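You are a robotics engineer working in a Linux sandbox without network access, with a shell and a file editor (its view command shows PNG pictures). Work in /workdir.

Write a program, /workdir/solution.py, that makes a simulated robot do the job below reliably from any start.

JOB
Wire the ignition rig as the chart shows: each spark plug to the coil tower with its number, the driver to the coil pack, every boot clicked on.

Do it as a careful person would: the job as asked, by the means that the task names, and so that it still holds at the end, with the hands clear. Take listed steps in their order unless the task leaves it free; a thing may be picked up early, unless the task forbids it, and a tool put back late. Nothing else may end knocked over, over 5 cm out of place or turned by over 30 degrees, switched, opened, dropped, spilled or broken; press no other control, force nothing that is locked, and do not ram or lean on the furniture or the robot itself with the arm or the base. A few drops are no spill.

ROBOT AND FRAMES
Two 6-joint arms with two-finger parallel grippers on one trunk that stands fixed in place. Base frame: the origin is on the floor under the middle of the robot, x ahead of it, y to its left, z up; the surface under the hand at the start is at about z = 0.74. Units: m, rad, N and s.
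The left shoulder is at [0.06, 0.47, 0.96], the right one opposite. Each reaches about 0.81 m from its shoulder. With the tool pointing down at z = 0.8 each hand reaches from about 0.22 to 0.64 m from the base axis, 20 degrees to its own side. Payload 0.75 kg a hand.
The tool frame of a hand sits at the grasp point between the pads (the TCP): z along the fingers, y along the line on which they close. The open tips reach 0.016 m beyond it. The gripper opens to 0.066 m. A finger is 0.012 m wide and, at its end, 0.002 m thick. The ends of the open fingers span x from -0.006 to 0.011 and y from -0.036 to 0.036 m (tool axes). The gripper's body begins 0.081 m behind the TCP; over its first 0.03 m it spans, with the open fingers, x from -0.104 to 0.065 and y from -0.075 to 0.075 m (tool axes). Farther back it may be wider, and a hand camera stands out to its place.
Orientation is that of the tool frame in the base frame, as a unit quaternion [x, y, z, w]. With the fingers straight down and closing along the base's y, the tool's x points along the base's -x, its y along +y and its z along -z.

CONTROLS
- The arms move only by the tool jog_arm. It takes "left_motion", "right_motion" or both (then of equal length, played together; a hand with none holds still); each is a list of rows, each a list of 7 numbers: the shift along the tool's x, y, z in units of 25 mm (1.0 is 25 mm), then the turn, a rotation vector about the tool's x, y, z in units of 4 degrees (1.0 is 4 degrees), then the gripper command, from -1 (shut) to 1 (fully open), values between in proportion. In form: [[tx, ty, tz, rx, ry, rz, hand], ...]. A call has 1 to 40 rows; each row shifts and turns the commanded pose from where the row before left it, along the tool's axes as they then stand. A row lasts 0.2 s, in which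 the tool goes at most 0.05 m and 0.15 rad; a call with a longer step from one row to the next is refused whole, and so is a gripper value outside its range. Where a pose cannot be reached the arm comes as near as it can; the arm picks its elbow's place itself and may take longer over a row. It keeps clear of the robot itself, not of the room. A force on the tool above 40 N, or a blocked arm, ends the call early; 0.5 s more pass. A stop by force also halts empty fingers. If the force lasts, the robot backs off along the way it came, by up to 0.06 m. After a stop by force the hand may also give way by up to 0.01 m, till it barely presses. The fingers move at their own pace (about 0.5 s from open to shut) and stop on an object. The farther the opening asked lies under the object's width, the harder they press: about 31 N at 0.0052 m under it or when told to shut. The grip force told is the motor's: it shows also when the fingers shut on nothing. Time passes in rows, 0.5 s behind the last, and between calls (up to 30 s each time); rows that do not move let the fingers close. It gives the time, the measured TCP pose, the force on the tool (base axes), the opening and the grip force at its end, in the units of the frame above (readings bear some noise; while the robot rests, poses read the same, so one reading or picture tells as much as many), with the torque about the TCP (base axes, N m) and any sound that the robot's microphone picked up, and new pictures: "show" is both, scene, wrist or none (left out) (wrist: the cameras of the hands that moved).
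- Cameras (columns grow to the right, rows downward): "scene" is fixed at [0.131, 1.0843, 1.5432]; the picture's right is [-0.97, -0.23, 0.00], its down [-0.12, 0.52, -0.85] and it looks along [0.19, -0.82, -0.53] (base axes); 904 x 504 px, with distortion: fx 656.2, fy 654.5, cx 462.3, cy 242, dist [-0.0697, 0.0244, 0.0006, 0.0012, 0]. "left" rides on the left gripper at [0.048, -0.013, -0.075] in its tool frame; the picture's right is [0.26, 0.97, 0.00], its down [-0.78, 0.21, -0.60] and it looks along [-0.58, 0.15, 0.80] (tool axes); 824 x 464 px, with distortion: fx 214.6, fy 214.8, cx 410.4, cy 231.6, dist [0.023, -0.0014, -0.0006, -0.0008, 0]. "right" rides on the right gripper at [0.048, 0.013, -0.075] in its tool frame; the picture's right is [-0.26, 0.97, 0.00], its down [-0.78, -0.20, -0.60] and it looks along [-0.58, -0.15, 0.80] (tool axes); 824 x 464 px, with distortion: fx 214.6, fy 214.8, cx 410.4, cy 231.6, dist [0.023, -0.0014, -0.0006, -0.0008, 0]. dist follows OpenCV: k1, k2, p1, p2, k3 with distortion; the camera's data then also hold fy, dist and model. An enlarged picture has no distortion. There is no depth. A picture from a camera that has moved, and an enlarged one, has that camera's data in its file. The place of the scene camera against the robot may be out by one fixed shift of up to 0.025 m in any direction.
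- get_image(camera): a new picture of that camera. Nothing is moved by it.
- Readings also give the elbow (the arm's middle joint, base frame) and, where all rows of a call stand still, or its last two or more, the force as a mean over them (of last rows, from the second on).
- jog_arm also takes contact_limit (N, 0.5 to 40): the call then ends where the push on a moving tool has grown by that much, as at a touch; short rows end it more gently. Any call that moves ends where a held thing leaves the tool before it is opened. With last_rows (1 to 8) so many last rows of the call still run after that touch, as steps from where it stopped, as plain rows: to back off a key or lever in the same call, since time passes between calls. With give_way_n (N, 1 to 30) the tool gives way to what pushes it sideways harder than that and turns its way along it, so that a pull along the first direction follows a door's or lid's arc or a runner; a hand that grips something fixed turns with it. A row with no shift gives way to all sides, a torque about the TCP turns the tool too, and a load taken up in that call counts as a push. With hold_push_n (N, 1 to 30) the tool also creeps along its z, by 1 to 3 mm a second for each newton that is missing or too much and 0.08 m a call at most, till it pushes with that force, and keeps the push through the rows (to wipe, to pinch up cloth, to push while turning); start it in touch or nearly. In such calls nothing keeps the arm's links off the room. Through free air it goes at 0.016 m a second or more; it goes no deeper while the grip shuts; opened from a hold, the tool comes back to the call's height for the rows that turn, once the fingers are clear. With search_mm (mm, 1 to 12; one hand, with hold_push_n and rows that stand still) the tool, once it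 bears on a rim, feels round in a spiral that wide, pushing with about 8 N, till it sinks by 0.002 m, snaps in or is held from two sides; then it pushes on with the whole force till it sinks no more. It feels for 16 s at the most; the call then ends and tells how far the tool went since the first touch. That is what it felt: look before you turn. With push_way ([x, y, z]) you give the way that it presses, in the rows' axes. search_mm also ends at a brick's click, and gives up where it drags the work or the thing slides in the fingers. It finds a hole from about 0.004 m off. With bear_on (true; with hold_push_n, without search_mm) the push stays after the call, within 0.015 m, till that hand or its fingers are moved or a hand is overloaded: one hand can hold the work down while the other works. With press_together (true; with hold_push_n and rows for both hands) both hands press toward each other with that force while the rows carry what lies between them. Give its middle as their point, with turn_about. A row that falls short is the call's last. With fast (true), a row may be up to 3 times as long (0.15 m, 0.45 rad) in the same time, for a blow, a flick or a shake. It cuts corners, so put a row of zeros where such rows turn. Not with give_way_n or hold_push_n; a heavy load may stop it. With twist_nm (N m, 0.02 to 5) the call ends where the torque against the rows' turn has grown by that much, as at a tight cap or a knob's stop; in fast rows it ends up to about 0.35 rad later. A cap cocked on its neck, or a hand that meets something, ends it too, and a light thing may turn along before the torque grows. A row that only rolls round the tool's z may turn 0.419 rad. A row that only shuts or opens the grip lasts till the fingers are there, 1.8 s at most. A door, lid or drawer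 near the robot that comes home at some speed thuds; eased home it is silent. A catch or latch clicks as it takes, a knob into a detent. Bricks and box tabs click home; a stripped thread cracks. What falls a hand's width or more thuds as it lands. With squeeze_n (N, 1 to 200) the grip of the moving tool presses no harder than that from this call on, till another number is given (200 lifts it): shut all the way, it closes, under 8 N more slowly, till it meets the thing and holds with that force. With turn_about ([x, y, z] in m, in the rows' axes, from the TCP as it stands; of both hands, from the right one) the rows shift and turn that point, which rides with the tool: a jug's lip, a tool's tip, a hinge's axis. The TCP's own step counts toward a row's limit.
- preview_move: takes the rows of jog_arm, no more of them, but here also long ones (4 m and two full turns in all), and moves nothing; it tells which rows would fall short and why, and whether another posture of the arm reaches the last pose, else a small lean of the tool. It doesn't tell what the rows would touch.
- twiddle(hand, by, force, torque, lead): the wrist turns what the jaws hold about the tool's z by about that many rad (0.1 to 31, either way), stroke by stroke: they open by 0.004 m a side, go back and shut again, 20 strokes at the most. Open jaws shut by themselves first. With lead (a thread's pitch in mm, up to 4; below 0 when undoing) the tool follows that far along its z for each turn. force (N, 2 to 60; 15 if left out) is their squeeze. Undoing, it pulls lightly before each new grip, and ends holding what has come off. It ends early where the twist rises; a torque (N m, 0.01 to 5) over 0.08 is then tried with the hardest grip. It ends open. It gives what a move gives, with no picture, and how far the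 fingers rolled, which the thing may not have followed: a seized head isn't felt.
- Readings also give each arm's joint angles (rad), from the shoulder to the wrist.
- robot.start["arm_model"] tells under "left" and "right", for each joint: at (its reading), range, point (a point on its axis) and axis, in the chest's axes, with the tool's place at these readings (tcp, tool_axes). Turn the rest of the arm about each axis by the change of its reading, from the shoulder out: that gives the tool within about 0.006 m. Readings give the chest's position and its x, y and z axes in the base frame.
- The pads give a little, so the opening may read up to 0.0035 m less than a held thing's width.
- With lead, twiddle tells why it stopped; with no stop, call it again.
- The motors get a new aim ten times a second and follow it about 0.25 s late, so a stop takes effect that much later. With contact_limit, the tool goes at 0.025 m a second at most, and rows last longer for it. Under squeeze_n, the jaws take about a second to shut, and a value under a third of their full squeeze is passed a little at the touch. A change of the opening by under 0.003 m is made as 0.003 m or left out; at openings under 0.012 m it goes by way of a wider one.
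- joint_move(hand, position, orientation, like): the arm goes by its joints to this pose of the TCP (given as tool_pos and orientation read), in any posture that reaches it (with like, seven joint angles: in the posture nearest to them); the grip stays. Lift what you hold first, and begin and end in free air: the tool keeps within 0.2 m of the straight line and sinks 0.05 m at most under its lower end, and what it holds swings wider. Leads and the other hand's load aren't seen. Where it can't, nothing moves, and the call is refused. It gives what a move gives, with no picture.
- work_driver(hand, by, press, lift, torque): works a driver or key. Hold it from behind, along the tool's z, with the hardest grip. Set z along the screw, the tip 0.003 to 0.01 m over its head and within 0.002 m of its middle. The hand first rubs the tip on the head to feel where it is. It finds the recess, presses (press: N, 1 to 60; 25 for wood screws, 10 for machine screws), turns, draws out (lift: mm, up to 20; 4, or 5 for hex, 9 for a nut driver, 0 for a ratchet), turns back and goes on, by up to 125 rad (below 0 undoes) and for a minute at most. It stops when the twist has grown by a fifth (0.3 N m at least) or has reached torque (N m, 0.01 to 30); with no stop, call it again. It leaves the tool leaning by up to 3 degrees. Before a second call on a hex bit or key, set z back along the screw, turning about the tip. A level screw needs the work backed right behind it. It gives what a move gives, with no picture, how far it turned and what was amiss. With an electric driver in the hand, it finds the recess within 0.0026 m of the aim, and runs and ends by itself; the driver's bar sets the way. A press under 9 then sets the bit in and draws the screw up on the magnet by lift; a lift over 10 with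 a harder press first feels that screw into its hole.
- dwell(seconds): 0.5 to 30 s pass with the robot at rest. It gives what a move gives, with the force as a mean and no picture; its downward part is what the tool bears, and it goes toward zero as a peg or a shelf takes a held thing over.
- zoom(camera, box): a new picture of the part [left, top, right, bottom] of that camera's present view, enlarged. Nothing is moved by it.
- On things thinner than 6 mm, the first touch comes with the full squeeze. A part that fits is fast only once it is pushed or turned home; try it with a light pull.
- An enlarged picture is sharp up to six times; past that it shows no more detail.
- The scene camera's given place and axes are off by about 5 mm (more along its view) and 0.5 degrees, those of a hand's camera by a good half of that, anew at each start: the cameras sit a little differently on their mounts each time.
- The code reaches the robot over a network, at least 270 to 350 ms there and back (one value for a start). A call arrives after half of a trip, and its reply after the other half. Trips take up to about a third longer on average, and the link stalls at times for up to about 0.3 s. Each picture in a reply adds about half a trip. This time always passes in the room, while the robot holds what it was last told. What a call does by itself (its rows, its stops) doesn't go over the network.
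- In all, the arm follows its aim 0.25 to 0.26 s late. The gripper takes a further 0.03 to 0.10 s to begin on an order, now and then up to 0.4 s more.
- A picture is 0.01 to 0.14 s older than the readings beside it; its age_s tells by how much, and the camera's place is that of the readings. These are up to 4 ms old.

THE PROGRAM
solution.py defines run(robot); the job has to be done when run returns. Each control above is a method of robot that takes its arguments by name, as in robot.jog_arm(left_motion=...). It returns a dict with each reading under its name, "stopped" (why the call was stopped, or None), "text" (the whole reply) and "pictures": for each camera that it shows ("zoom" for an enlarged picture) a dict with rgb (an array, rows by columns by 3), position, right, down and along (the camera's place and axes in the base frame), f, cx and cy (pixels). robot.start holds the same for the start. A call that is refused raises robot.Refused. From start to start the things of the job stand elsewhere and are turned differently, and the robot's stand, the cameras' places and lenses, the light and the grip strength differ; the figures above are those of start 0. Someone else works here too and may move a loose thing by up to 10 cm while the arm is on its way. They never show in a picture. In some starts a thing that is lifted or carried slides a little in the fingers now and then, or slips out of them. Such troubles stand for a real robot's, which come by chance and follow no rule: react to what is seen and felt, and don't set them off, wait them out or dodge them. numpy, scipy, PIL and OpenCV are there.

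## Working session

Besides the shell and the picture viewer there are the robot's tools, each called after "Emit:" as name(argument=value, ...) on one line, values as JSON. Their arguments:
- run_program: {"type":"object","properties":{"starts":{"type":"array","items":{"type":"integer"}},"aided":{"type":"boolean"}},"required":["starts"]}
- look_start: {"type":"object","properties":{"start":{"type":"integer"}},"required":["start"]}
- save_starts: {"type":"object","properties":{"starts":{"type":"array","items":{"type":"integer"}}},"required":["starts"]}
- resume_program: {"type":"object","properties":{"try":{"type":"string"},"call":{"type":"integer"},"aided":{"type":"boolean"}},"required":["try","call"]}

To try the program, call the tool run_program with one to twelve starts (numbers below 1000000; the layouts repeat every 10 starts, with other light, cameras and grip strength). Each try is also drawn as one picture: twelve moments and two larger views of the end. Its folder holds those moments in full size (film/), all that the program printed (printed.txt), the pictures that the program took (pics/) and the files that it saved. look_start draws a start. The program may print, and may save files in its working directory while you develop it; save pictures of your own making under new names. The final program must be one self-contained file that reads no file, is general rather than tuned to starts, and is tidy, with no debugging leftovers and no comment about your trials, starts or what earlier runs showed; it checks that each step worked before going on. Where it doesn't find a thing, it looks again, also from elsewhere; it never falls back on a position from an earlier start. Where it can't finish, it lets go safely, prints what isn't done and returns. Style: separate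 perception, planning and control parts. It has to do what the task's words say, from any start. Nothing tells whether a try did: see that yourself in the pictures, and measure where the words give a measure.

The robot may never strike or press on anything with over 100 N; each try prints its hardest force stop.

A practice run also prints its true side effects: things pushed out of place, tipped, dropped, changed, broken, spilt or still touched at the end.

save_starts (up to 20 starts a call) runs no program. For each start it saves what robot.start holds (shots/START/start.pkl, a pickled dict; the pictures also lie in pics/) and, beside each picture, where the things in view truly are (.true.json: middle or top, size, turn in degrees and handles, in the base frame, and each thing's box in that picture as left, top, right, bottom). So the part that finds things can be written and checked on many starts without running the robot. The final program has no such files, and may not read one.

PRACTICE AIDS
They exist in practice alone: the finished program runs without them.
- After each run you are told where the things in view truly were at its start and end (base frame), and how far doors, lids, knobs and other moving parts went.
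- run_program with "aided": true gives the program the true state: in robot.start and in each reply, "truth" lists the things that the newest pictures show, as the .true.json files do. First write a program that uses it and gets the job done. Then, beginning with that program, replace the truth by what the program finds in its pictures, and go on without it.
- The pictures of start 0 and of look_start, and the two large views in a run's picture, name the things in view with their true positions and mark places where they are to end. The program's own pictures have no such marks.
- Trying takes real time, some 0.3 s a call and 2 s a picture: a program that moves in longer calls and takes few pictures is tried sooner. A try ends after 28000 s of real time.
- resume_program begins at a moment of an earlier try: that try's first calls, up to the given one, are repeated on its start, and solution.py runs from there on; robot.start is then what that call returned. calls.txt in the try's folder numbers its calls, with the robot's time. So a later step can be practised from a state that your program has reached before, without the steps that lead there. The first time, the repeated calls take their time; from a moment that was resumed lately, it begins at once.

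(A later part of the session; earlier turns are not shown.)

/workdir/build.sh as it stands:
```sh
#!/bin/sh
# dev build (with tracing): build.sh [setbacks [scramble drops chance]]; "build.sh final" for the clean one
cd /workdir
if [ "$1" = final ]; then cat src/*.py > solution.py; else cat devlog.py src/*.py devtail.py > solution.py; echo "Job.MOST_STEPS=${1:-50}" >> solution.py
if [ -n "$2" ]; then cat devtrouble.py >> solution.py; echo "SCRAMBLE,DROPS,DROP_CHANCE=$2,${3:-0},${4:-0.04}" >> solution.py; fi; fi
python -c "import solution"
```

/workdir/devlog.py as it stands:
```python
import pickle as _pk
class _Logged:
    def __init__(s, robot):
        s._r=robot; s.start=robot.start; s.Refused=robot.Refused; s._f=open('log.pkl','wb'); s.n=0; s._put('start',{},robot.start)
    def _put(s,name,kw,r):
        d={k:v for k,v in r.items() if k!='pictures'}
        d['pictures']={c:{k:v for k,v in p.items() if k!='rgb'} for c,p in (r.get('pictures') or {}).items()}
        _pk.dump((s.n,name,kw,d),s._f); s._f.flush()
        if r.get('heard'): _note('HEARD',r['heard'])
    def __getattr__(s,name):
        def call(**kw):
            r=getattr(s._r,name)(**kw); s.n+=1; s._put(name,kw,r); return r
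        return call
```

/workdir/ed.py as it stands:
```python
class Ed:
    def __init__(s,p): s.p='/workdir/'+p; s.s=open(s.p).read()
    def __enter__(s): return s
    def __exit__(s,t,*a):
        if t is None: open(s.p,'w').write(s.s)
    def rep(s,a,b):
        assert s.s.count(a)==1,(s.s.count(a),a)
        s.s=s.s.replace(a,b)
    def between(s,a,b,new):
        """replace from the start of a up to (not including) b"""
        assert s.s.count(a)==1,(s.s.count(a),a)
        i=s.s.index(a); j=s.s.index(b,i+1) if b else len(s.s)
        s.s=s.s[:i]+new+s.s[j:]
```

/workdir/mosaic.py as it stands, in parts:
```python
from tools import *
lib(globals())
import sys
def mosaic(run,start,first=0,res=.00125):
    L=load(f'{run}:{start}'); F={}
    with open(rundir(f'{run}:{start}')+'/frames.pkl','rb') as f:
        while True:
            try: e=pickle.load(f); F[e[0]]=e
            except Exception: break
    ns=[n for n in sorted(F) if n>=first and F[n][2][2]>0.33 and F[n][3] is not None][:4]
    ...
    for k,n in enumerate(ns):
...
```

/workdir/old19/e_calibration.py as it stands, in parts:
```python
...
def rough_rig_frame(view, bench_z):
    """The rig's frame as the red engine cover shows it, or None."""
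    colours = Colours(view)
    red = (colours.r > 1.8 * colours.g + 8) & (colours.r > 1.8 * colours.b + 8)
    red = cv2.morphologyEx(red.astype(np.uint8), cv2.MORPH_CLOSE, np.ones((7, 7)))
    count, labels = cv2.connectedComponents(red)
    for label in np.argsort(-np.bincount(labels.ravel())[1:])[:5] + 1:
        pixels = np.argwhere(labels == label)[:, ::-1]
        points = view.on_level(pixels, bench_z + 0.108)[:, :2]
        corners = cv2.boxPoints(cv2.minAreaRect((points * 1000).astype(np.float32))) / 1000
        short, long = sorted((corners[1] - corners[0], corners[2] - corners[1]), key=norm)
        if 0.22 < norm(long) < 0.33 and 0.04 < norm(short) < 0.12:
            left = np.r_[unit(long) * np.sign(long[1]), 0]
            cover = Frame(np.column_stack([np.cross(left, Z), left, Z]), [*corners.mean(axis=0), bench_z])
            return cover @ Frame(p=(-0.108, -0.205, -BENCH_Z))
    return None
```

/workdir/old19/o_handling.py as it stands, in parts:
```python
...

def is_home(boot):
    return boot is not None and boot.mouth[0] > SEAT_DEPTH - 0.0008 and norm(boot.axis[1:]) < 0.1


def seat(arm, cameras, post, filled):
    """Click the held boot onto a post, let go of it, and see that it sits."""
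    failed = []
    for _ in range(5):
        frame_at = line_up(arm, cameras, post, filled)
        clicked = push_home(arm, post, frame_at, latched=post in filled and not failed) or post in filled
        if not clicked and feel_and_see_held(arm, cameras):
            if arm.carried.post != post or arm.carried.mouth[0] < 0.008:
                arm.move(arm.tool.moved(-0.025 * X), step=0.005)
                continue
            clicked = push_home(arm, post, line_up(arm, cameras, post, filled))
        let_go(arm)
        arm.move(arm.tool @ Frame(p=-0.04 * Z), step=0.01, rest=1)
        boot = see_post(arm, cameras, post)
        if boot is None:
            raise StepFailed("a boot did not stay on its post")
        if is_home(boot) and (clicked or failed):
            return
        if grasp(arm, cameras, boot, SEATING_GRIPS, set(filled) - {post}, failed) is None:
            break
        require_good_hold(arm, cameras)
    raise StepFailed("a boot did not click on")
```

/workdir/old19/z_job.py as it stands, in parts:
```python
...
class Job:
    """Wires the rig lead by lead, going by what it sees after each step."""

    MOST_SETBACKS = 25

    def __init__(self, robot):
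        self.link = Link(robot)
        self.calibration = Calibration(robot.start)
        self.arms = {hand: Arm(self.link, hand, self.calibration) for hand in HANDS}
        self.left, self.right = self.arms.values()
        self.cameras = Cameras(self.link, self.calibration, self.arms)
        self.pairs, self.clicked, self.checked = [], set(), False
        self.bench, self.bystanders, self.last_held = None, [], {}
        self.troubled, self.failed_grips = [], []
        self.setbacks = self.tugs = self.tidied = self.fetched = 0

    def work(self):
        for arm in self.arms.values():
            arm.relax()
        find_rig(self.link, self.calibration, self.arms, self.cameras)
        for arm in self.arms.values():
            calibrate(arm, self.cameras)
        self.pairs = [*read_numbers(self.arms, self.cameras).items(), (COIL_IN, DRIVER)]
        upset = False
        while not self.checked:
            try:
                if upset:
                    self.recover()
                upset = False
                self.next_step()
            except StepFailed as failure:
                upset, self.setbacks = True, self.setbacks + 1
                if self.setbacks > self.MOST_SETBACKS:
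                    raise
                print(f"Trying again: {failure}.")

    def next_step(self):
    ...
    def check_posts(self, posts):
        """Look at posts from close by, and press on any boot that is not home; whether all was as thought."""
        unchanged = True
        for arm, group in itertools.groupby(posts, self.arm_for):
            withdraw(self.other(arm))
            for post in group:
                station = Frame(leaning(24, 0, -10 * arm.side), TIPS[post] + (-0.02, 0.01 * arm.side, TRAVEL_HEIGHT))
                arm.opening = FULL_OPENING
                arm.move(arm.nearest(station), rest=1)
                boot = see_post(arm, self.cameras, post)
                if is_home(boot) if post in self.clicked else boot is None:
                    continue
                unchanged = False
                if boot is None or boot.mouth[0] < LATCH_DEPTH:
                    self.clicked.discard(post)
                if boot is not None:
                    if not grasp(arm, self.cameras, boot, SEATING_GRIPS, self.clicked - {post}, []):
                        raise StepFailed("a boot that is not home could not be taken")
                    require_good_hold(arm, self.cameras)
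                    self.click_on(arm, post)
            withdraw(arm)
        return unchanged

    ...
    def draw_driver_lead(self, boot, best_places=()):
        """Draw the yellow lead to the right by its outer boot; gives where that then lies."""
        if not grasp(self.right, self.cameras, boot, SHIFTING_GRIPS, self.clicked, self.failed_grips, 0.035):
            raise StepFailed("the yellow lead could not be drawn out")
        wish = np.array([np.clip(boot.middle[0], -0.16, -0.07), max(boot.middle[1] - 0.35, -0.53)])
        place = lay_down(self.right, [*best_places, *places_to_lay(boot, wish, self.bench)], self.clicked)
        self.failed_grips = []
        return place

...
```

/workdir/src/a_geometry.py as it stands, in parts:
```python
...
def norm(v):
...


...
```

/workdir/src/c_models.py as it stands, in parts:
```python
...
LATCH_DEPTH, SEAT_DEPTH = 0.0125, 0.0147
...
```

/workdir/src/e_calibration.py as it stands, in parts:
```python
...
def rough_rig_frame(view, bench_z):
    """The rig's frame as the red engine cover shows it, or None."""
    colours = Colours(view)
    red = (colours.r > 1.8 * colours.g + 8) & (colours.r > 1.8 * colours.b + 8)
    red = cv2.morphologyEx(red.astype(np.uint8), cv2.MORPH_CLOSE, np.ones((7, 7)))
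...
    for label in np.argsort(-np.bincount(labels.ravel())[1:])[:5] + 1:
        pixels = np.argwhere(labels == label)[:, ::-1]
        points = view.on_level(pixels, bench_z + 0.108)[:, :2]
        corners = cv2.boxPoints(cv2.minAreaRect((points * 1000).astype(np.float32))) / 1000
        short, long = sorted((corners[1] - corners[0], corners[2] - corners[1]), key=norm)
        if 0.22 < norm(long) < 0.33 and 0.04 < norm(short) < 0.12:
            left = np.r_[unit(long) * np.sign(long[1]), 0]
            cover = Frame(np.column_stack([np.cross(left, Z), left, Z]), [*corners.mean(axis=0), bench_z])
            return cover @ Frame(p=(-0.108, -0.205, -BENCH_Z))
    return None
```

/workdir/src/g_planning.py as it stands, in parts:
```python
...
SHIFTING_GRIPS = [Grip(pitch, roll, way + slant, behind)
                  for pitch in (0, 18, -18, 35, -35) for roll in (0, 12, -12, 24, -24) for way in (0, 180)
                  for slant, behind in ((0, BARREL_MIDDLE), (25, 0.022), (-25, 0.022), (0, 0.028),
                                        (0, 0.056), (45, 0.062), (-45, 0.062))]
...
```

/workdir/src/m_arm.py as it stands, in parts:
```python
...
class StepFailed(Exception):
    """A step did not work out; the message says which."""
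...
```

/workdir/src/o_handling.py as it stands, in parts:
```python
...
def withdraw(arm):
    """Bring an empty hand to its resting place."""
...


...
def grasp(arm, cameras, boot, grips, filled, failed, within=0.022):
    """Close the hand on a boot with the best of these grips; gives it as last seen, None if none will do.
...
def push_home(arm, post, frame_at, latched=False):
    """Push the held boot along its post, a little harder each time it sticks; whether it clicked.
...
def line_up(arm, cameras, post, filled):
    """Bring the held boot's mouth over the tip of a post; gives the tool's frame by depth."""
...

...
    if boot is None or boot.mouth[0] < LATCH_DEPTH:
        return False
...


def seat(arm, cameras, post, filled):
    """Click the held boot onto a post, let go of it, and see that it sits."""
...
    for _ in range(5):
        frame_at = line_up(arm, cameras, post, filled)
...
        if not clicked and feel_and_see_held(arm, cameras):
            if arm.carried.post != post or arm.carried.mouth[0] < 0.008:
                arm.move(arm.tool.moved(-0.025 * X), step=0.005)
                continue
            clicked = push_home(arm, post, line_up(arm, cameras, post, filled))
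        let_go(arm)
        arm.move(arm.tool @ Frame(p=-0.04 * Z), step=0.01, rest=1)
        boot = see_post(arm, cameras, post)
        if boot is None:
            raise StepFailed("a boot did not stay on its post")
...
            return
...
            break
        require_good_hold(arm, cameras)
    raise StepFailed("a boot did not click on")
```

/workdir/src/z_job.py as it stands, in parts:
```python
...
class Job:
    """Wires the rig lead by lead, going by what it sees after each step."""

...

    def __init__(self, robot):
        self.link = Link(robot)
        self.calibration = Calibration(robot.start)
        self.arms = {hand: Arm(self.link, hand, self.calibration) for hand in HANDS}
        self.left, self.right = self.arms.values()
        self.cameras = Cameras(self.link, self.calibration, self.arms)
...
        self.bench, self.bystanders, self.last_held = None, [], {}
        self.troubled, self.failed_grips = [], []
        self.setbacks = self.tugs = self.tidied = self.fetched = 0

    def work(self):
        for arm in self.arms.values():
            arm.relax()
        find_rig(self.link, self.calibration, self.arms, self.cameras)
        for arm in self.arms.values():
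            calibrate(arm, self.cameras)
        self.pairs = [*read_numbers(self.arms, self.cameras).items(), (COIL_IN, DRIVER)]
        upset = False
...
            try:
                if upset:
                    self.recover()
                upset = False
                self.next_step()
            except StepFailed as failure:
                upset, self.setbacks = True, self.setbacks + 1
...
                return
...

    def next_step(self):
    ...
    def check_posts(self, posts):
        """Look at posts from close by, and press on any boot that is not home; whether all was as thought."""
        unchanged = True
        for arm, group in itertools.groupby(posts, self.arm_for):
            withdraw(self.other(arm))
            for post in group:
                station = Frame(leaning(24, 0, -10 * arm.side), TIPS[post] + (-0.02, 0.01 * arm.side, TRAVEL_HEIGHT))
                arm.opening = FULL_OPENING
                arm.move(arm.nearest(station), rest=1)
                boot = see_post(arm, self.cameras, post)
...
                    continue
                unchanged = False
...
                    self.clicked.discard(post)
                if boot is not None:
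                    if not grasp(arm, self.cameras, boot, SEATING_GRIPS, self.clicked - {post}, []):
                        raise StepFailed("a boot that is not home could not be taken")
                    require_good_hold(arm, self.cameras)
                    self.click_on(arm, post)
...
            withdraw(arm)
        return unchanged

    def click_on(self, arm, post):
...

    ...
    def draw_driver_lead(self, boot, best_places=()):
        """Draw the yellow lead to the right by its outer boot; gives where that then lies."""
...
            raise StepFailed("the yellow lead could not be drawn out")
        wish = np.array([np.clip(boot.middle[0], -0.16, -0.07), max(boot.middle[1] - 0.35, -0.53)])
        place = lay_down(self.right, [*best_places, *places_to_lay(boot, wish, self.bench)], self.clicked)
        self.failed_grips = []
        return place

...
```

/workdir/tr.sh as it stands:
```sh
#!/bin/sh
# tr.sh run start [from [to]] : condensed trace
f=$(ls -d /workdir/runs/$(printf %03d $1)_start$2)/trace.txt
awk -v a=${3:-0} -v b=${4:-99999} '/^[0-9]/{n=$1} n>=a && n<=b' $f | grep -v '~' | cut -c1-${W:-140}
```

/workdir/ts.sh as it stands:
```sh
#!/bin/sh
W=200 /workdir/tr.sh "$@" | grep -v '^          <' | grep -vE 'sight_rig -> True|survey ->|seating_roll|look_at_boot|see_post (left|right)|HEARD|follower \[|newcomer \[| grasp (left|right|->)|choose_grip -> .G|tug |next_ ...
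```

View /workdir/view/a.jpg

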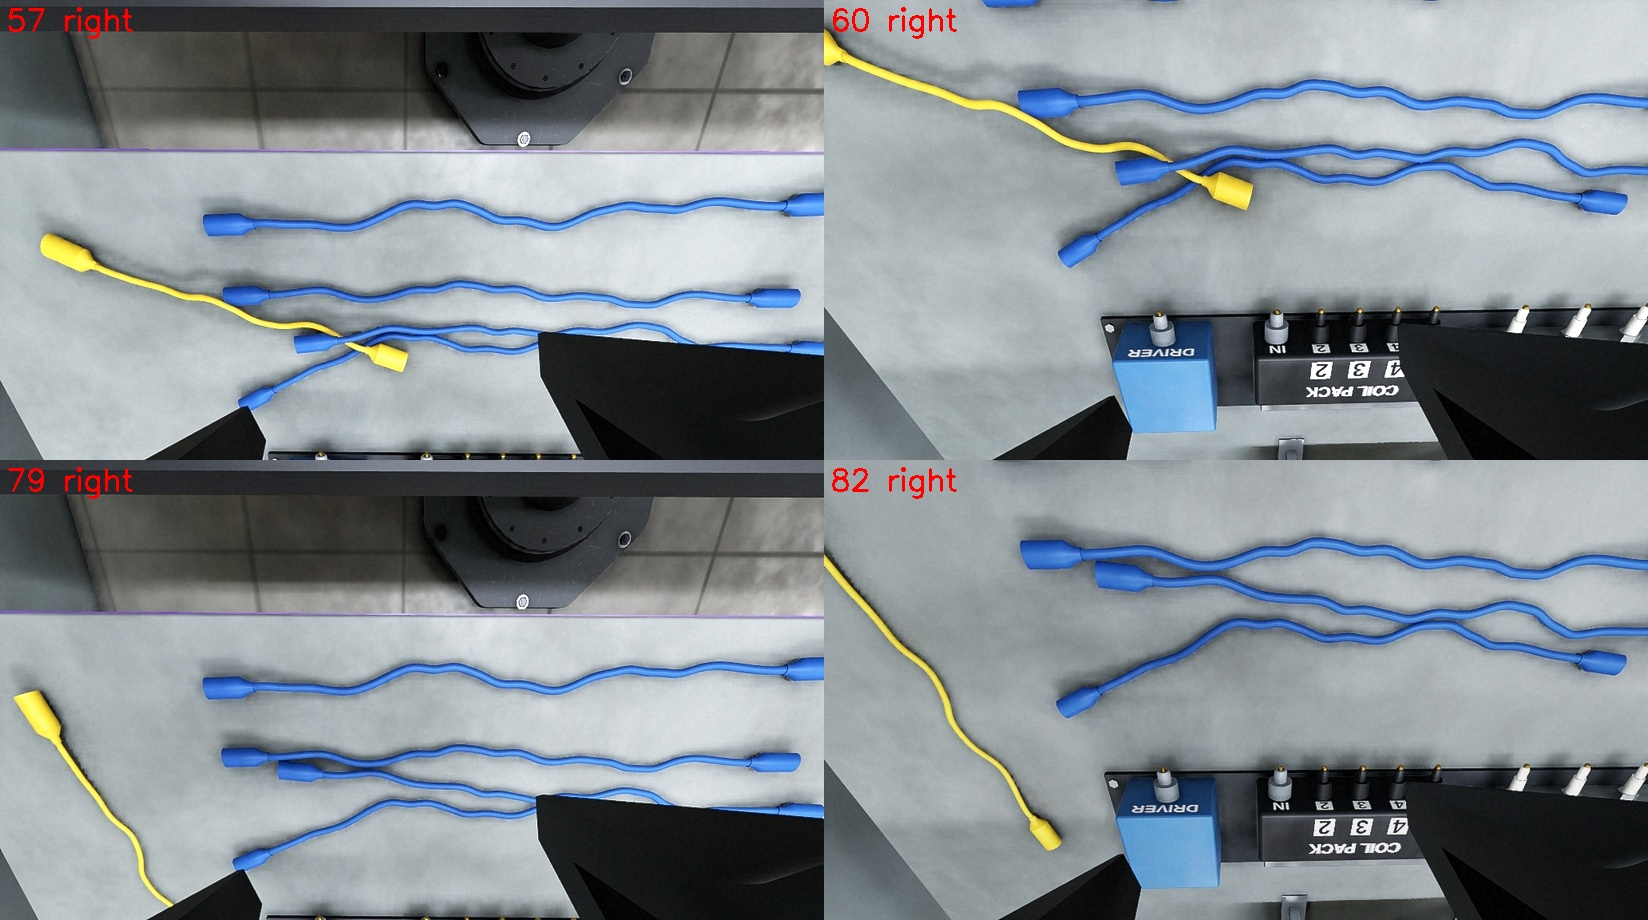

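```bash
cd /workdir && python - <<'E'
from ed import Ed
with Ed('src/o_handling.py') as e:
    e.between('def is_home(boot):','def seat(','''def is_home(boot, strictly=True):
    """Whether a boot sits past its post's latch; strictly: also straight and at full depth."""
    if boot is None or boot.mouth[0] < LATCH_DEPTH:
        return False
    return not strictly or (boot.mouth[0] > SEAT_DEPTH - 0.0008 and norm(boot.axis[1:]) < 0.1)


''')
    e.rep('''    failed = []
    for _ in range(5):
        frame_at = line_up(arm, cameras, post, filled)
        clicked = push_home(arm, post, frame_at, latched=post in filled and not failed) or post in filled
''','''    regrips, clicked = [], post in filled
    for _ in range(5):
        frame_at = line_up(arm, cameras, post, filled)
        clicked = push_home(arm, post, frame_at, latched=clicked and len(regrips) < 2) or clicked
''')
    e.rep('if is_home(boot) and (clicked or failed):','if is_home(boot, strictly=not clicked or len(regrips) < 2) and (clicked or regrips):')
    e.rep('set(filled) - {post}, failed) is None:','set(filled) - {post}, regrips) is None:')
with Ed('src/z_job.py') as e:
    e.rep('MOST_SETBACKS = 25','MOST_STEPS = 50')
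    e.rep('self.pairs, self.clicked, self.checked = [], set(), False','self.pairs, self.clicked, self.pressed_again, self.checked = [], set(), set(), False')
    e.rep('        while not self.checked:\n','        for _ in range(self.MOST_STEPS):\n')
    e.rep('''                if self.setbacks > self.MOST_SETBACKS:
                    raise
                print(f"Trying again: {failure}.")
''','''                print(f"Setback: {failure}.")
            if self.checked:
                return
        raise StepFailed("the work made no more headway")
''')
    e.rep('if is_home(boot) if post in self.clicked else boot is None:','if is_home(boot, strictly=post not in self.pressed_again) if post in self.clicked else boot is None:')
    e.rep('if boot is None or boot.mouth[0] < LATCH_DEPTH:','if not is_home(boot, strictly=False):')
    e.rep('''                    self.click_on(arm, post)
            withdraw(arm)
        return unchanged''','''                    self.click_on(arm, post)
                    self.pressed_again.add(post)
            withdraw(arm)
        return unchanged''')
    e.rep('''        if not grasp(self.right, self.cameras, boot, SHIFTING_GRIPS, self.clicked, self.failed_grips, 0.035):
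            raise''','''        seen = grasp(self.right, self.cameras, boot, SHIFTING_GRIPS, self.clicked, self.failed_grips, 0.035)
        if seen is None or self.right.width < 0.003:
            raise''')
with Ed('src/e_calibration.py') as e:
    e.rep('count, labels = cv2.connectedComponents(red)','labels = cv2.connectedComponents(red)[1]')
with Ed('build.sh') as e:
    e.rep('Job.MOST_SETBACKS=${1:-6}','Job.MOST_STEPS=${1:-50}')
E
sed -n '/^def is_home/,$p' src/o_handling.py
python - <<'E'
import glob,re,numpy as np
first=[];last=[]
for f in sorted(glob.glob('/workdir/runs/01[69]*/trace.txt')):
    st=False
    for l in open(f,errors='ignore'):
        if 'PUSH' in l and ' click' in l: st=True
        m=re.search(r'see_post -> <(.) \[ *([-\d.]+)',l)
        if m:
            (first if st else last).append(float(m[2])); st=False
for a in first,last: print(len(a),np.percentile(a,[0,2,10,50,90,100]))
E
```

```text
def is_home(boot, strictly=True):
    """Whether a boot sits past its post's latch; strictly: also straight and at full depth."""
    if boot is None or boot.mouth[0] < LATCH_DEPTH:
        return False
    return not strictly or (boot.mouth[0] > SEAT_DEPTH - 0.0008 and norm(boot.axis[1:]) < 0.1)


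def seat(arm, cameras, post, filled):
    """Click the held boot onto a post, let go of it, and see that it sits."""
    regrips, clicked = [], post in filled
    for _ in range(5):
        frame_at = line_up(arm, cameras, post, filled)
        clicked = push_home(arm, post, frame_at, latched=clicked and len(regrips) < 2) or clicked
        if not clicked and feel_and_see_held(arm, cameras):
            if arm.carried.post != post or arm.carried.mouth[0] < 0.008:
                arm.move(arm.tool.moved(-0.025 * X), step=0.005)
                continue
            clicked = push_home(arm, post, line_up(arm, cameras, post, filled))
        let_go(arm)
        arm.move(arm.tool @ Frame(p=-0.04 * Z), step=0.01, rest=1)
        boot = see_post(arm, cameras, post)
        if boot is None:
            raise StepFailed("a boot did not stay on its post")
        if is_home(boot, strictly=not clicked or len(regrips) < 2) and (clicked or regrips):
            return
        if grasp(arm, cameras, boot, SEATING_GRIPS, set(filled) - {post}, regrips) is None:
            break
        require_good_hold(arm, cameras)
    raise StepFailed("a boot did not click on")
200 [13.7 13.9 14.5 15.1 15.8 17.1]
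206 [14.  14.2 14.6 15.1 15.6 16.4]
```

```bash
cd /workdir && ./build.sh 36 3 0 0 && tail -1 solution.py
```

```text
SCRAMBLE,DROPS,DROP_CHANCE=3,0,0
```

Emit:
run_program(starts=[90,91,92,93,94,95,96,97,98,99], aided=true)

```text
start 90: the program ran to its end; ended at 1118 s after 742 calls; force stops 0; side effects: none; picture: runs/020_start90/film.png
truly, at the start (base frame, m): blue lead middle [0.249, -0.032, 0.745]; blue lead boot middle [0.271, 0.24, 0.749], turned -4.0 degrees; blue lead boot middle [0.228, -0.304, 0.749], turned 175.0 degrees; blue lead middle [0.386, -0.098, 0.745]; blue lead boot middle [0.432, 0.171, 0.75], turned 176.0 degrees; blue lead boot middle [0.351, -0.369, 0.749], turned -6.0 degrees; blue lead middle [0.372, 0.071, 0.745]; blue lead boot middle [0.391, 0.344, 0.749], turned -4.0 degrees; blue lead boot middle [0.353, -0.201, 0.749], turned 176.0 degrees; blue lead middle [0.426, 0.074, 0.745]; blue lead boot middle [0.435, 0.347, 0.749], turned -2.0 degrees; blue lead boot middle [0.413, -0.199, 0.749], turned 171.0 degrees; yellow lead middle [0.445, -0.148, 0.746]; yellow lead boot middle [0.442, 0.015, 0.751], turned -179.0 degrees; yellow lead boot middle [0.449, -0.311, 0.751], turned -179.0 degrees
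truly, at the end (base frame, m): blue lead middle [0.365, 0.146, 0.774]; blue lead boot middle [0.487, 0.3, 0.792], turned 90.0 degrees; blue lead boot middle [0.486, -0.01, 0.792], turned -92.0 degrees; blue lead middle [0.348, 0.016, 0.767]; blue lead boot middle [0.486, 0.091, 0.792], turned -63.0 degrees; blue lead boot middle [0.487, -0.052, 0.792], turned -91.0 degrees; blue lead middle [0.359, 0.037, 0.766]; blue lead boot middle [0.487, 0.16, 0.792], turned 85.0 degrees; blue lead boot middle [0.487, -0.094, 0.792], turned -84.0 degrees; blue lead middle [0.381, 0.047, 0.767]; blue lead boot middle [0.487, 0.23, 0.792], turned 88.0 degrees; blue lead boot middle [0.486, -0.136, 0.792], turned 116.0 degrees; yellow lead middle [0.403, -0.25, 0.78]; yellow lead boot middle [0.487, -0.184, 0.792], turned -85.0 degrees; yellow lead boot middle [0.487, -0.31, 0.792], turned -98.0 degrees
Setback: the boot slipped in the left hand.
The rig is wired: all ten boots clicked on and were seen to sit home.

start 91: the program ran to its end; ended at 1022 s after 693 calls; force stops 0; side effects: none; picture: runs/020_start91/film.png
truly, at the start (base frame, m): blue lead middle [0.27, 0.099, 0.745]; blue lead boot middle [0.282, 0.372, 0.749], turned -2.0 degrees; blue lead boot middle [0.258, -0.173, 0.749], turned 177.0 degrees; blue lead middle [0.302, -0.012, 0.745]; blue lead boot middle [0.327, 0.26, 0.749], turned -6.0 degrees; blue lead boot middle [0.276, -0.284, 0.749], turned 175.0 degrees; blue lead middle [0.378, 0.135, 0.745]; blue lead boot middle [0.414, 0.406, 0.749], turned -10.0 degrees; blue lead boot middle [0.353, -0.137, 0.749], turned 173.0 degrees; blue lead middle [0.394, -0.022, 0.745]; blue lead boot middle [0.436, 0.247, 0.749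], turned -12.0 degrees; blue lead boot middle [0.369, -0.294, 0.749], turned 175.0 degrees; yellow lead middle [0.467, -0.155, 0.746]; yellow lead boot middle [0.464, 0.008, 0.751], turned -179.0 degrees; yellow lead boot middle [0.47, -0.318, 0.751], turned -179.0 degrees
truly, at the end (base frame, m): blue lead middle [0.365, 0.196, 0.773]; blue lead boot middle [0.487, 0.35, 0.792], turned 87.0 degrees; blue lead boot middle [0.486, 0.04, 0.79], turned -101.0 degrees; blue lead middle [0.356, 0.083, 0.769]; blue lead boot middle [0.487, 0.21, 0.792], turned 89.0 degrees; blue lead boot middle [0.486, -0.044, 0.791], turned -97.0 degrees; blue lead middle [0.381, 0.096, 0.766]; blue lead boot middle [0.487, 0.279, 0.792], turned 91.0 degrees; blue lead boot middle [0.487, -0.086, 0.792], turned -93.0 degrees; blue lead middle [0.352, 0.07, 0.764]; blue lead boot middle [0.487, 0.14, 0.792], turned 83.0 degrees; blue lead boot middle [0.487, -0.002, 0.792], turned -92.0 degrees; yellow lead middle [0.403, -0.2, 0.781]; yellow lead boot middle [0.487, -0.134, 0.792], turned -89.0 degrees; yellow lead boot middle [0.487, -0.26, 0.792], turned -94.0 degrees
The rig is wired: all ten boots clicked on and were seen to sit home.

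start 92: the program ran to its end; ended at 928 s after 673 calls; force stops 0; side effects: none; picture: runs/020_start92/film.png
truly, at the start (base frame, m): blue lead middle [0.265, -0.033, 0.745]; blue lead boot middle [0.264, 0.24, 0.749], turned 0.0 degrees; blue lead boot middle [0.267, -0.306, 0.749], turned 180.0 degrees; blue lead middle [0.314, 0.089, 0.745]; blue lead boot middle [0.319, 0.362, 0.749], turned -1.0 degrees; blue lead boot middle [0.308, -0.184, 0.749], turned 179.0 degrees; blue lead middle [0.347, 0.017, 0.745]; blue lead boot middle [0.347, 0.289, 0.749], turned 0.0 degrees; blue lead boot middle [0.347, -0.257, 0.749], turned -180.0 degrees; blue lead middle [0.466, 0.098, 0.745]; blue lead boot middle [0.467, 0.372, 0.749], turned 0.0 degrees; blue lead boot middle [0.466, -0.174, 0.749], turned 180.0 degrees; yellow lead middle [0.438, -0.143, 0.746]; yellow lead boot middle [0.442, 0.019, 0.751], turned 179.0 degrees; yellow lead boot middle [0.434, -0.307, 0.751], turned 179.0 degrees
truly, at the end (base frame, m): blue lead middle [0.365, 0.145, 0.774]; blue lead boot middle [0.487, 0.3, 0.792], turned 84.0 degrees; blue lead boot middle [0.487, -0.01, 0.792], turned -95.0 degrees; blue lead middle [0.356, 0.032, 0.77]; blue lead boot middle [0.487, 0.16, 0.792], turned 74.0 degrees; blue lead boot middle [0.487, -0.094, 0.792], turned -99.0 degrees; blue lead middle [0.38, 0.045, 0.766]; blue lead boot middle [0.486, 0.229, 0.792], turned 81.0 degrees; blue lead boot middle [0.487, -0.136, 0.792], turned -102.0 degrees; blue lead middle [0.352, 0.018, 0.765]; blue lead boot middle [0.487, 0.09, 0.792], turned 87.0 degrees; blue lead boot middle [0.487, -0.052, 0.792], turned 95.0 degrees; yellow lead middle [0.402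, -0.251, 0.779]; yellow lead boot middle [0.486, -0.184, 0.792], turned -87.0 degrees; yellow lead boot middle [0.486, -0.311, 0.791], turned -94.0 degrees
The rig is wired: all ten boots clicked on and were seen to sit home.

start 93: the program ran to its end; ended at 1116 s after 751 calls; force stops 0; side effects: none; picture: runs/020_start93/film.png
truly, at the start (base frame, m): blue lead middle [0.384, -0.051, 0.745]; blue lead boot middle [0.418, 0.221, 0.749], turned -6.0 degrees; blue lead boot middle [0.353, -0.322, 0.749], turned 173.0 degrees; blue lead middle [0.287, -0.001, 0.745]; blue lead boot middle [0.307, 0.271, 0.749], turned -5.0 degrees; blue lead boot middle [0.265, -0.273, 0.749], turned 176.0 degrees; blue lead middle [0.331, 0.103, 0.745]; blue lead boot middle [0.318, 0.375, 0.749], turned 6.0 degrees; blue lead boot middle [0.314, -0.169, 0.749], turned 172.0 degrees; blue lead middle [0.415, 0.037, 0.745]; blue lead boot middle [0.443, 0.309, 0.749], turned -6.0 degrees; blue lead boot middle [0.386, -0.234, 0.749], turned 173.0 degrees; yellow lead middle [0.455, -0.047, 0.746]; yellow lead boot middle [0.432, 0.114, 0.751], turned -173.0 degrees; yellow lead boot middle [0.478, -0.209, 0.751], turned -172.0 degrees
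truly, at the end (base frame, m): blue lead middle [0.351, 0.067, 0.767]; blue lead boot middle [0.487, 0.14, 0.792], turned 89.0 degrees; blue lead boot middle [0.487, -0.002, 0.792], turned -91.0 degrees; blue lead middle [0.365, 0.196, 0.772]; blue lead boot middle [0.487, 0.35, 0.792], turned 88.0 degrees; blue lead boot middle [0.487, 0.04, 0.792], turned -92.0 degrees; blue lead middle [0.381, 0.096, 0.765]; blue lead boot middle [0.487, 0.28, 0.792], turned 88.0 degrees; blue lead boot middle [0.487, -0.086, 0.792], turned -95.0 degrees; blue lead middle [0.359, 0.084, 0.764]; blue lead boot middle [0.486, 0.21, 0.792], turned 86.0 degrees; blue lead boot middle [0.487, -0.044, 0.792], turned -94.0 degrees; yellow lead middle [0.402, -0.2, 0.781]; yellow lead boot middle [0.487, -0.134, 0.792], turned -88.0 degrees; yellow lead boot middle [0.486, -0.26, 0.792], turned -90.0 degrees
The rig is wired: all ten boots clicked on and were seen to sit home.

start 94: the program ran to its end; ended at 1273 s after 885 calls; force stops 0; side effects: none; picture: runs/020_start94/film.png
truly, at the start (base frame, m): blue lead middle [0.313, -0.002, 0.745]; blue lead boot middle [0.31, 0.272, 0.749], turned 1.0 degrees; blue lead boot middle [0.316, -0.274, 0.749], turned -180.0 degrees; blue lead middle [0.371, 0.026, 0.745]; blue lead boot middle [0.346, 0.298, 0.749], turned 5.0 degrees; blue lead boot middle [0.394, -0.246, 0.749], turned -175.0 degrees; blue lead middle [0.461, 0.2, 0.745]; blue lead boot middle [0.392, 0.464, 0.749], turned 15.0 degrees; blue lead boot middle [0.53, -0.064, 0.749], turned 15.0 degrees; blue lead middle [0.464, -0.08, 0.745]; blue lead boot middle [0.44, 0.192, 0.749], turned 5.0 degrees; blue lead boot middle [0.489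, -0.352, 0.749], turned -175.0 degrees; yellow lead middle [0.54, -0.068, 0.752]; yellow lead boot middle [0.547, 0.095, 0.751], turned 172.0 degrees; yellow lead boot middle [0.549, -0.231, 0.751], turned 8.0 degrees
truly, at the end (base frame, m): blue lead middle [0.415, 0.196, 0.774]; blue lead boot middle [0.537, 0.35, 0.792], turned 88.0 degrees; blue lead middle [0.408, 0.082, 0.765]; blue lead boot middle [0.537, 0.21, 0.792], turned 88.0 degrees; blue lead boot middle [0.537, -0.044, 0.792], turned 101.0 degrees; blue lead middle [0.401, 0.072, 0.765]; blue lead boot middle [0.537, 0.14, 0.792], turned -83.0 degrees; blue lead boot middle [0.537, -0.002, 0.792], turned -89.0 degrees; blue lead middle [0.432, 0.097, 0.764]; blue lead boot middle [0.537, 0.28, 0.792], turned 88.0 degrees; blue lead boot middle [0.537, -0.086, 0.792], turned -124.0 degrees; yellow lead middle [0.451, -0.2, 0.789]; yellow lead boot middle [0.537, -0.134, 0.792], turned 84.0 degrees; yellow lead boot middle [0.536, -0.261, 0.792], turned -88.0 degrees
The rig is wired: all ten boots clicked on and were seen to sit home.

start 95: the program ran to its end; ended at 503 s after 323 calls; force stops 0; side effects: none; picture: runs/020_start95/film.png
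truly, at the start (base frame, m): blue lead middle [0.264, 0.061, 0.745]; blue lead boot middle [0.276, 0.334, 0.749], turned -2.0 degrees; blue lead boot middle [0.252, -0.211, 0.749], turned 170.0 degrees; blue lead middle [0.307, -0.05, 0.745]; blue lead boot middle [0.297, 0.223, 0.749], turned 2.0 degrees; blue lead boot middle [0.315, -0.323, 0.749], turned -178.0 degrees; blue lead middle [0.381, 0.111, 0.747]; blue lead boot middle [0.45, 0.373, 0.749], turned -2.0 degrees; blue lead boot middle [0.261, -0.132, 0.757], turned 65.0 degrees; blue lead middle [0.351, 0.044, 0.745]; blue lead boot middle [0.332, 0.315, 0.749], turned 0.0 degrees; blue lead boot middle [0.419, -0.218, 0.749], turned -159.0 degrees; yellow lead middle [0.456, -0.056, 0.746]; yellow lead boot middle [0.451, 0.107, 0.751], turned -179.0 degrees; yellow lead boot middle [0.459, -0.219, 0.751], turned -179.0 degrees
truly, at the end (base frame, m): blue lead middle [0.321, 0.158, 0.747]; blue lead boot middle [0.375, 0.415, 0.75], turned -65.0 degrees; blue lead boot middle [0.168, -0.055, 0.739], turned 6.0 degrees; blue lead middle [0.316, -0.05, 0.745]; blue lead boot middle [0.297, 0.222, 0.749], turned 9.0 degrees; blue lead boot middle [0.315, -0.323, 0.749], turned -178.0 degrees; blue lead middle [0.392, 0.164, 0.748]; blue lead boot middle [0.468, 0.424, 0.749], turned 172.0 degrees; blue lead boot middle [0.271, -0.079, 0.752], turned -55.0 degrees; blue lead middle [0.352, 0.071, 0.766]; blue lead boot middle [0.487, 0.14, 0.792], turned 84.0 degrees; blue lead boot middle [0.487, -0.002, 0.792], turned -93.0 degrees; yellow lead middle [0.456, -0.056, 0.746]; yellow lead boot middle [0.451, 0.107, 0.751], turned -179.0 degrees; yellow lead boot middle [0.459, -0.219, 0.751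], turned -179.0 degrees
Setback: there is no place to lay a boot down.
Setback: there is no place to lay a boot down.
Setback: there is no place to lay a boot down.
Setback: there is no place to lay a boot down.
Setback: there is no place to lay a boot down.
Setback: there is no place to lay a boot down.
Setback: there is no place to lay a boot down.
Setback: there is no place to lay a boot down.
Setback: there is no place to lay a boot down.
Setback: there is no place to lay a boot down.
Setback: there is no place to lay a boot down.
Setback: there is no place to lay a boot down.
Setback: there is no place to lay a boot down.
Setback: there is no place to lay a boot down.
Setback: there is no place to lay a boot down.
Setback: there is no place to lay a boot down.
Setback: there is no place to lay a boot down.
Setback: there is no place to lay a boot down.
Setback: there is no place to lay a boot down.
Setback: there is no place to lay a boot down.
Setback: there is no place to lay a boot down.
Setback: there is no place to lay a boot down.
Setback: there is no place to lay a boot down.
Setback: there is no place to lay a boot down.
Setback: there is no place to lay a boot down.
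Setback: there is no place to lay a boot down.
Setback: there is no place to lay a boot down.
Setback: there is no place to lay a boot down.
Setback: there is no place to lay a boot down.
Setback: there is no place to lay a boot down.
Setback: there is no place to lay a boot down.
Setback: there is no place to lay a boot down.
Setback: there is no place to lay a boot down.
Setback: there is no place to lay a boot down.
Stopped because the work made no more headway. Not done: spark plug 1 from the left, spark plug 2 from the left, spark plug 3 from the left, coil tower 1 from the left, coil tower 3 from the left, coil tower 4 from the left, the coil pack's input, the driver.

start 96: the program ran to its end; ended at 1000 s after 669 calls; force stops 0; side effects: none; picture: runs/020_start96/film.png
truly, at the start (base frame, m): blue lead middle [0.294, 0.009, 0.745]; blue lead boot middle [0.293, 0.283, 0.749], turned 0.0 degrees; blue lead boot middle [0.295, -0.263, 0.749], turned 180.0 degrees; blue lead middle [0.342, -0.071, 0.745]; blue lead boot middle [0.335, 0.202, 0.749], turned 1.0 degrees; blue lead boot middle [0.348, -0.344, 0.749], turned -179.0 degrees; blue lead middle [0.478, -0.038, 0.745]; blue lead boot middle [0.5, 0.234, 0.749], turned -5.0 degrees; blue lead boot middle [0.466, -0.311, 0.749], turned 179.0 degrees; blue lead middle [0.401, 0.049, 0.745]; blue lead boot middle [0.381, 0.321, 0.749], turned 6.0 degrees; blue lead boot middle [0.392, -0.223, 0.749], turned 170.0 degrees; yellow lead middle [0.522, -0.136, 0.746]; yellow lead boot middle [0.522, 0.027, 0.751], turned 180.0 degrees; yellow lead boot middle [0.521, -0.299, 0.751], turned -180.0 degrees
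truly, at the end (base frame, m): blue lead middle [0.429, 0.098, 0.772]; blue lead boot middle [0.537, 0.279, 0.792], turned 84.0 degrees; blue lead boot middle [0.537, -0.086, 0.792], turned -93.0 degrees; blue lead middle [0.409, 0.114, 0.771]; blue lead boot middle [0.536, 0.141, 0.792], turned 67.0 degrees; blue lead boot middle [0.536, -0.002, 0.791], turned -99.0 degrees; blue lead middle [0.409, 0.088, 0.762]; blue lead boot middle [0.537, 0.21, 0.791], turned -77.0 degrees; blue lead boot middle [0.537, -0.044, 0.792], turned -93.0 degrees; blue lead middle [0.417, 0.185, 0.769]; blue lead boot middle [0.536, 0.35, 0.791], turned 85.0 degrees; blue lead boot middle [0.536, 0.04, 0.791], turned -97.0 degrees; yellow lead middle [0.453, -0.2, 0.782]; yellow lead boot middle [0.537, -0.134, 0.792], turned 86.0 degrees; yellow lead boot middle [0.537, -0.26, 0.792], turned 85.0 degrees
The rig is wired: all ten boots clicked on and were seen to sit home.

start 97: the program ran to its end; ended at 1044 s after 709 calls; force stops 0; side effects: none; picture: runs/020_start97/film.png
truly, at the start (base frame, m): blue lead middle [0.299, -0.158, 0.745]; blue lead boot middle [0.29, 0.115, 0.749], turned 2.0 degrees; blue lead boot middle [0.309, -0.431, 0.749], turned -178.0 degrees; blue lead middle [0.373, -0.154, 0.745]; blue lead boot middle [0.374, 0.12, 0.749], turned 0.0 degrees; blue lead boot middle [0.374, -0.427, 0.749], turned -177.0 degrees; blue lead middle [0.442, 0.065, 0.747]; blue lead boot middle [0.438, 0.331, 0.749], turned -11.0 degrees; blue lead boot middle [0.529, -0.188, 0.751], turned -98.0 degrees; blue lead middle [0.47, -0.071, 0.745]; blue lead boot middle [0.465, 0.201, 0.749], turned -4.0 degrees; blue lead boot middle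 [0.521, -0.337, 0.749], turned -162.0 degrees; yellow lead middle [0.496, -0.099, 0.746]; yellow lead boot middle [0.481, 0.063, 0.751], turned -179.0 degrees; yellow lead boot middle [0.517, -0.261, 0.751], turned -171.0 degrees
truly, at the end (base frame, m): blue lead middle [0.415, 0.093, 0.775]; blue lead boot middle [0.537, 0.25, 0.792], turned 82.0 degrees; blue lead boot middle [0.537, -0.06, 0.792], turned 172.0 degrees; blue lead middle [0.398, -0.032, 0.767]; blue lead boot middle [0.536, 0.041, 0.791], turned -86.0 degrees; blue lead boot middle [0.537, -0.102, 0.792], turned -91.0 degrees; blue lead middle [0.41, -0.019, 0.77]; blue lead boot middle [0.537, 0.11, 0.792], turned 90.0 degrees; blue lead boot middle [0.537, -0.144, 0.792], turned 90.0 degrees; blue lead middle [0.431, -0.004, 0.768]; blue lead boot middle [0.537, 0.18, 0.792], turned 74.0 degrees; blue lead boot middle [0.537, -0.186, 0.792], turned 93.0 degrees; yellow lead middle [0.453, -0.301, 0.781]; yellow lead boot middle [0.536, -0.234, 0.792], turned -86.0 degrees; yellow lead boot middle [0.537, -0.36, 0.792], turned -112.0 degrees
The rig is wired: all ten boots clicked on and were seen to sit home.

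start 98: the program ran to its end; ended at 1135 s after 777 calls; force stops 0; side effects: none; picture: runs/020_start98/film.png
truly, at the start (base frame, m): blue lead middle [0.256, 0.061, 0.745]; blue lead boot middle [0.258, 0.335, 0.749], turned 0.0 degrees; blue lead boot middle [0.255, -0.211, 0.749], turned 179.0 degrees; blue lead middle [0.41, -0.194, 0.745]; blue lead boot middle [0.436, 0.078, 0.751], turned -173.0 degrees; blue lead boot middle [0.388, -0.466, 0.749], turned 174.0 degrees; blue lead middle [0.351, 0.006, 0.745]; blue lead boot middle [0.328, 0.277, 0.749], turned 5.0 degrees; blue lead boot middle [0.374, -0.267, 0.749], turned -175.0 degrees; blue lead middle [0.437, 0.003, 0.745]; blue lead boot middle [0.402, 0.273, 0.749], turned 3.0 degrees; blue lead boot middle [0.481, -0.266, 0.749], turned -174.0 degrees; yellow lead middle [0.472, -0.133, 0.759]; yellow lead boot middle [0.506, 0.019, 0.802], turned 38.0 degrees; yellow lead boot middle [0.448, -0.292, 0.751], turned 168.0 degrees
truly, at the end (base frame, m): blue lead middle [0.365, 0.095, 0.772]; blue lead boot middle [0.487, 0.25, 0.792], turned 83.0 degrees; blue lead boot middle [0.487, -0.06, 0.792], turned -93.0 degrees; blue lead middle [0.349, -0.033, 0.766]; blue lead boot middle [0.487, 0.04, 0.792], turned 85.0 degrees; blue lead boot middle [0.487, -0.102, 0.792], turned 132.0 degrees; blue lead middle [0.381, -0.005, 0.765]; blue lead boot middle [0.487, 0.18, 0.792], turned 86.0 degrees; blue lead boot middle [0.487, -0.186, 0.792], turned -100.0 degrees; blue lead middle [0.36, -0.017, 0.764]; blue lead boot middle [0.487, 0.11, 0.792], turned -77.0 degrees; blue lead boot middle [0.487, -0.144, 0.792], turned 141.0 degrees; yellow lead middle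 [0.403, -0.305, 0.78]; yellow lead boot middle [0.486, -0.234, 0.792], turned -89.0 degrees; yellow lead boot middle [0.486, -0.36, 0.792], turned -90.0 degrees
The rig is wired: all ten boots clicked on and were seen to sit home.

start 99: the program ran to its end; ended at 954 s after 675 calls; force stops 0; side effects: none; picture: runs/020_start99/film.png
truly, at the start (base frame, m): blue lead middle [0.248, 0.078, 0.745]; blue lead boot middle [0.243, 0.351, 0.749], turned 1.0 degrees; blue lead boot middle [0.254, -0.195, 0.749], turned -179.0 degrees; blue lead middle [0.298, 0.081, 0.745]; blue lead boot middle [0.299, 0.354, 0.749], turned 0.0 degrees; blue lead boot middle [0.297, -0.192, 0.749], turned 180.0 degrees; blue lead middle [0.343, 0.071, 0.745]; blue lead boot middle [0.347, 0.344, 0.749], turned -1.0 degrees; blue lead boot middle [0.34, -0.202, 0.749], turned 179.0 degrees; blue lead middle [0.413, 0.078, 0.745]; blue lead boot middle [0.444, 0.349, 0.749], turned -6.0 degrees; blue lead boot middle [0.383, -0.194, 0.749], turned 173.0 degrees; yellow lead middle [0.473, -0.046, 0.746]; yellow lead boot middle [0.46, 0.116, 0.751], turned -175.0 degrees; yellow lead boot middle [0.486, -0.209, 0.751], turned -175.0 degrees
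truly, at the end (base frame, m): blue lead middle [0.351, 0.069, 0.765]; blue lead boot middle [0.487, 0.141, 0.792], turned -77.0 degrees; blue lead boot middle [0.487, -0.002, 0.792], turned -89.0 degrees; blue lead middle [0.356, 0.081, 0.771]; blue lead boot middle [0.487, 0.21, 0.792], turned 89.0 degrees; blue lead boot middle [0.487, -0.044, 0.792], turned 82.0 degrees; blue lead middle [0.365, 0.196, 0.775]; blue lead boot middle [0.487, 0.35, 0.792], turned 88.0 degrees; blue lead boot middle [0.487, 0.04, 0.792], turned -93.0 degrees; blue lead middle [0.38, 0.097, 0.769]; blue lead boot middle [0.487, -0.086, 0.792], turned -92.0 degrees; yellow lead middle [0.402, -0.2, 0.78]; yellow lead boot middle [0.486, -0.134, 0.792], turned -77.0 degrees; yellow lead boot middle [0.486, -0.26, 0.792], turned -96.0 degrees
The rig is wired: all ten boots clicked on and were seen to sit home.
```

```bash
cd /workdir; W=170 ./tr.sh 20 95 | grep -a -m1 -B42 -A8 "FAILED" | sed -E 's/\.[0-9]([] ])/\1/g; s/ +/ /g' | grep -vE "look_at|sight_rig" | cut -c1-130; python mosaic.py 20:95:90 20:95:200
```

```text
133 grasp -> <b [-168 264 -41] [-6 57 0] 0.99>
134 feel_and_see_held -> True <b [-12 0 21] [-50 1 29] 0.89> w=0.0178
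134 next_pair -> [3 5]
134 carry 3 5
137 seat left 3
137 seating_roll -> 5
139 feel_and_see_held -> True <b [-13 0 20] [-51 1 25] 0.84> w=0.0178
144 feel_and_see_held -> True <b [-13 0 20] [-52 1 25] 0.73> w=0.0178
163 HEARD snap
164 PUSH 3 click steps 13 depth 17 push 14 reading 35 off 1 after [17 0 -0]
167 see_post left 3
169 see_post -> <b [15 99 0] [57 0 0] 1.00>
171 finish_lead 5 3
171 seat right 5
171 seating_roll -> 15
173 feel_and_see_held -> True <b [-14 -0 17] [-50 0 28] 0.75> w=0.0178
178 feel_and_see_held -> True <b [-14 -0 18. ] [-50 0 28] 0.72> w=0.0178
194 HEARD snap
195 PUSH 5 click steps 10 depth 17 push 12 reading 33 off 1 after [17. -0 -0]
198 see_post right 5
200 see_post -> <b [ 15 -42 0] [57 0 0] 0.98>
202 begin_plug_lead [[0 4] [1 7] [2 6]]
208 survey -> 
 <b [-106 413 -40] [-9 57 0] 0.99> None
 <b [-23 406. -40] [ 8 57 0] 0.86> None
 <b [-200 204 -40] [-10 56 0] 0.87> None
 <b [15 99 0. ] [57 0 1] 1.00> 3
 <y [-44 88 -38] [-1 57 0] 0.66> None
 <b [ 16 -42 0. ] [57 0 0] 0.99> 5
 <b [-235 -133 -40] [-32 -47 0] 0.92> None
 <y [ -35. -281 -38] [ 1 -57 0] 0.88> None
 <b [-178 -385 -40] [ 2 -57 0] 0.95> None
208 check_posts []
208 grasp_overhang right <b [-285. 5 -40] [-52 -23 0] 1.00>
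208 choose_grip -> [G(0,-12,0,56,0) 1.7778]
211 choose_grip -> [G(0,-12,0,56,0) 1.7610]
218 grasp_overhang -> <b [-287 4 -40] [-52 -23 0] 1.00>
219 lay_down right [<b [-104 -104 -34] [ 0 -57 0] 1.00> <b [-159 -96 -34] [-16 -55 0] 1.00> <b [-213 -69 -34] [-33 -47 0] 1.00>]
219 FAILED there is no place to lay a boot down
219 recover
222 feel_and_see_held -> False <b [-56. 0. 9] [-57 0 0] 1.00> w=0.0062
222 put_away right
222 lay_down right .. None
222 FAILED there is no place to lay a boot down
222 recover
225 feel_and_see_held -> False <b [-56. 0. 9] [-57 0 0] 1.00> w=0.0062
225 put_away right
```

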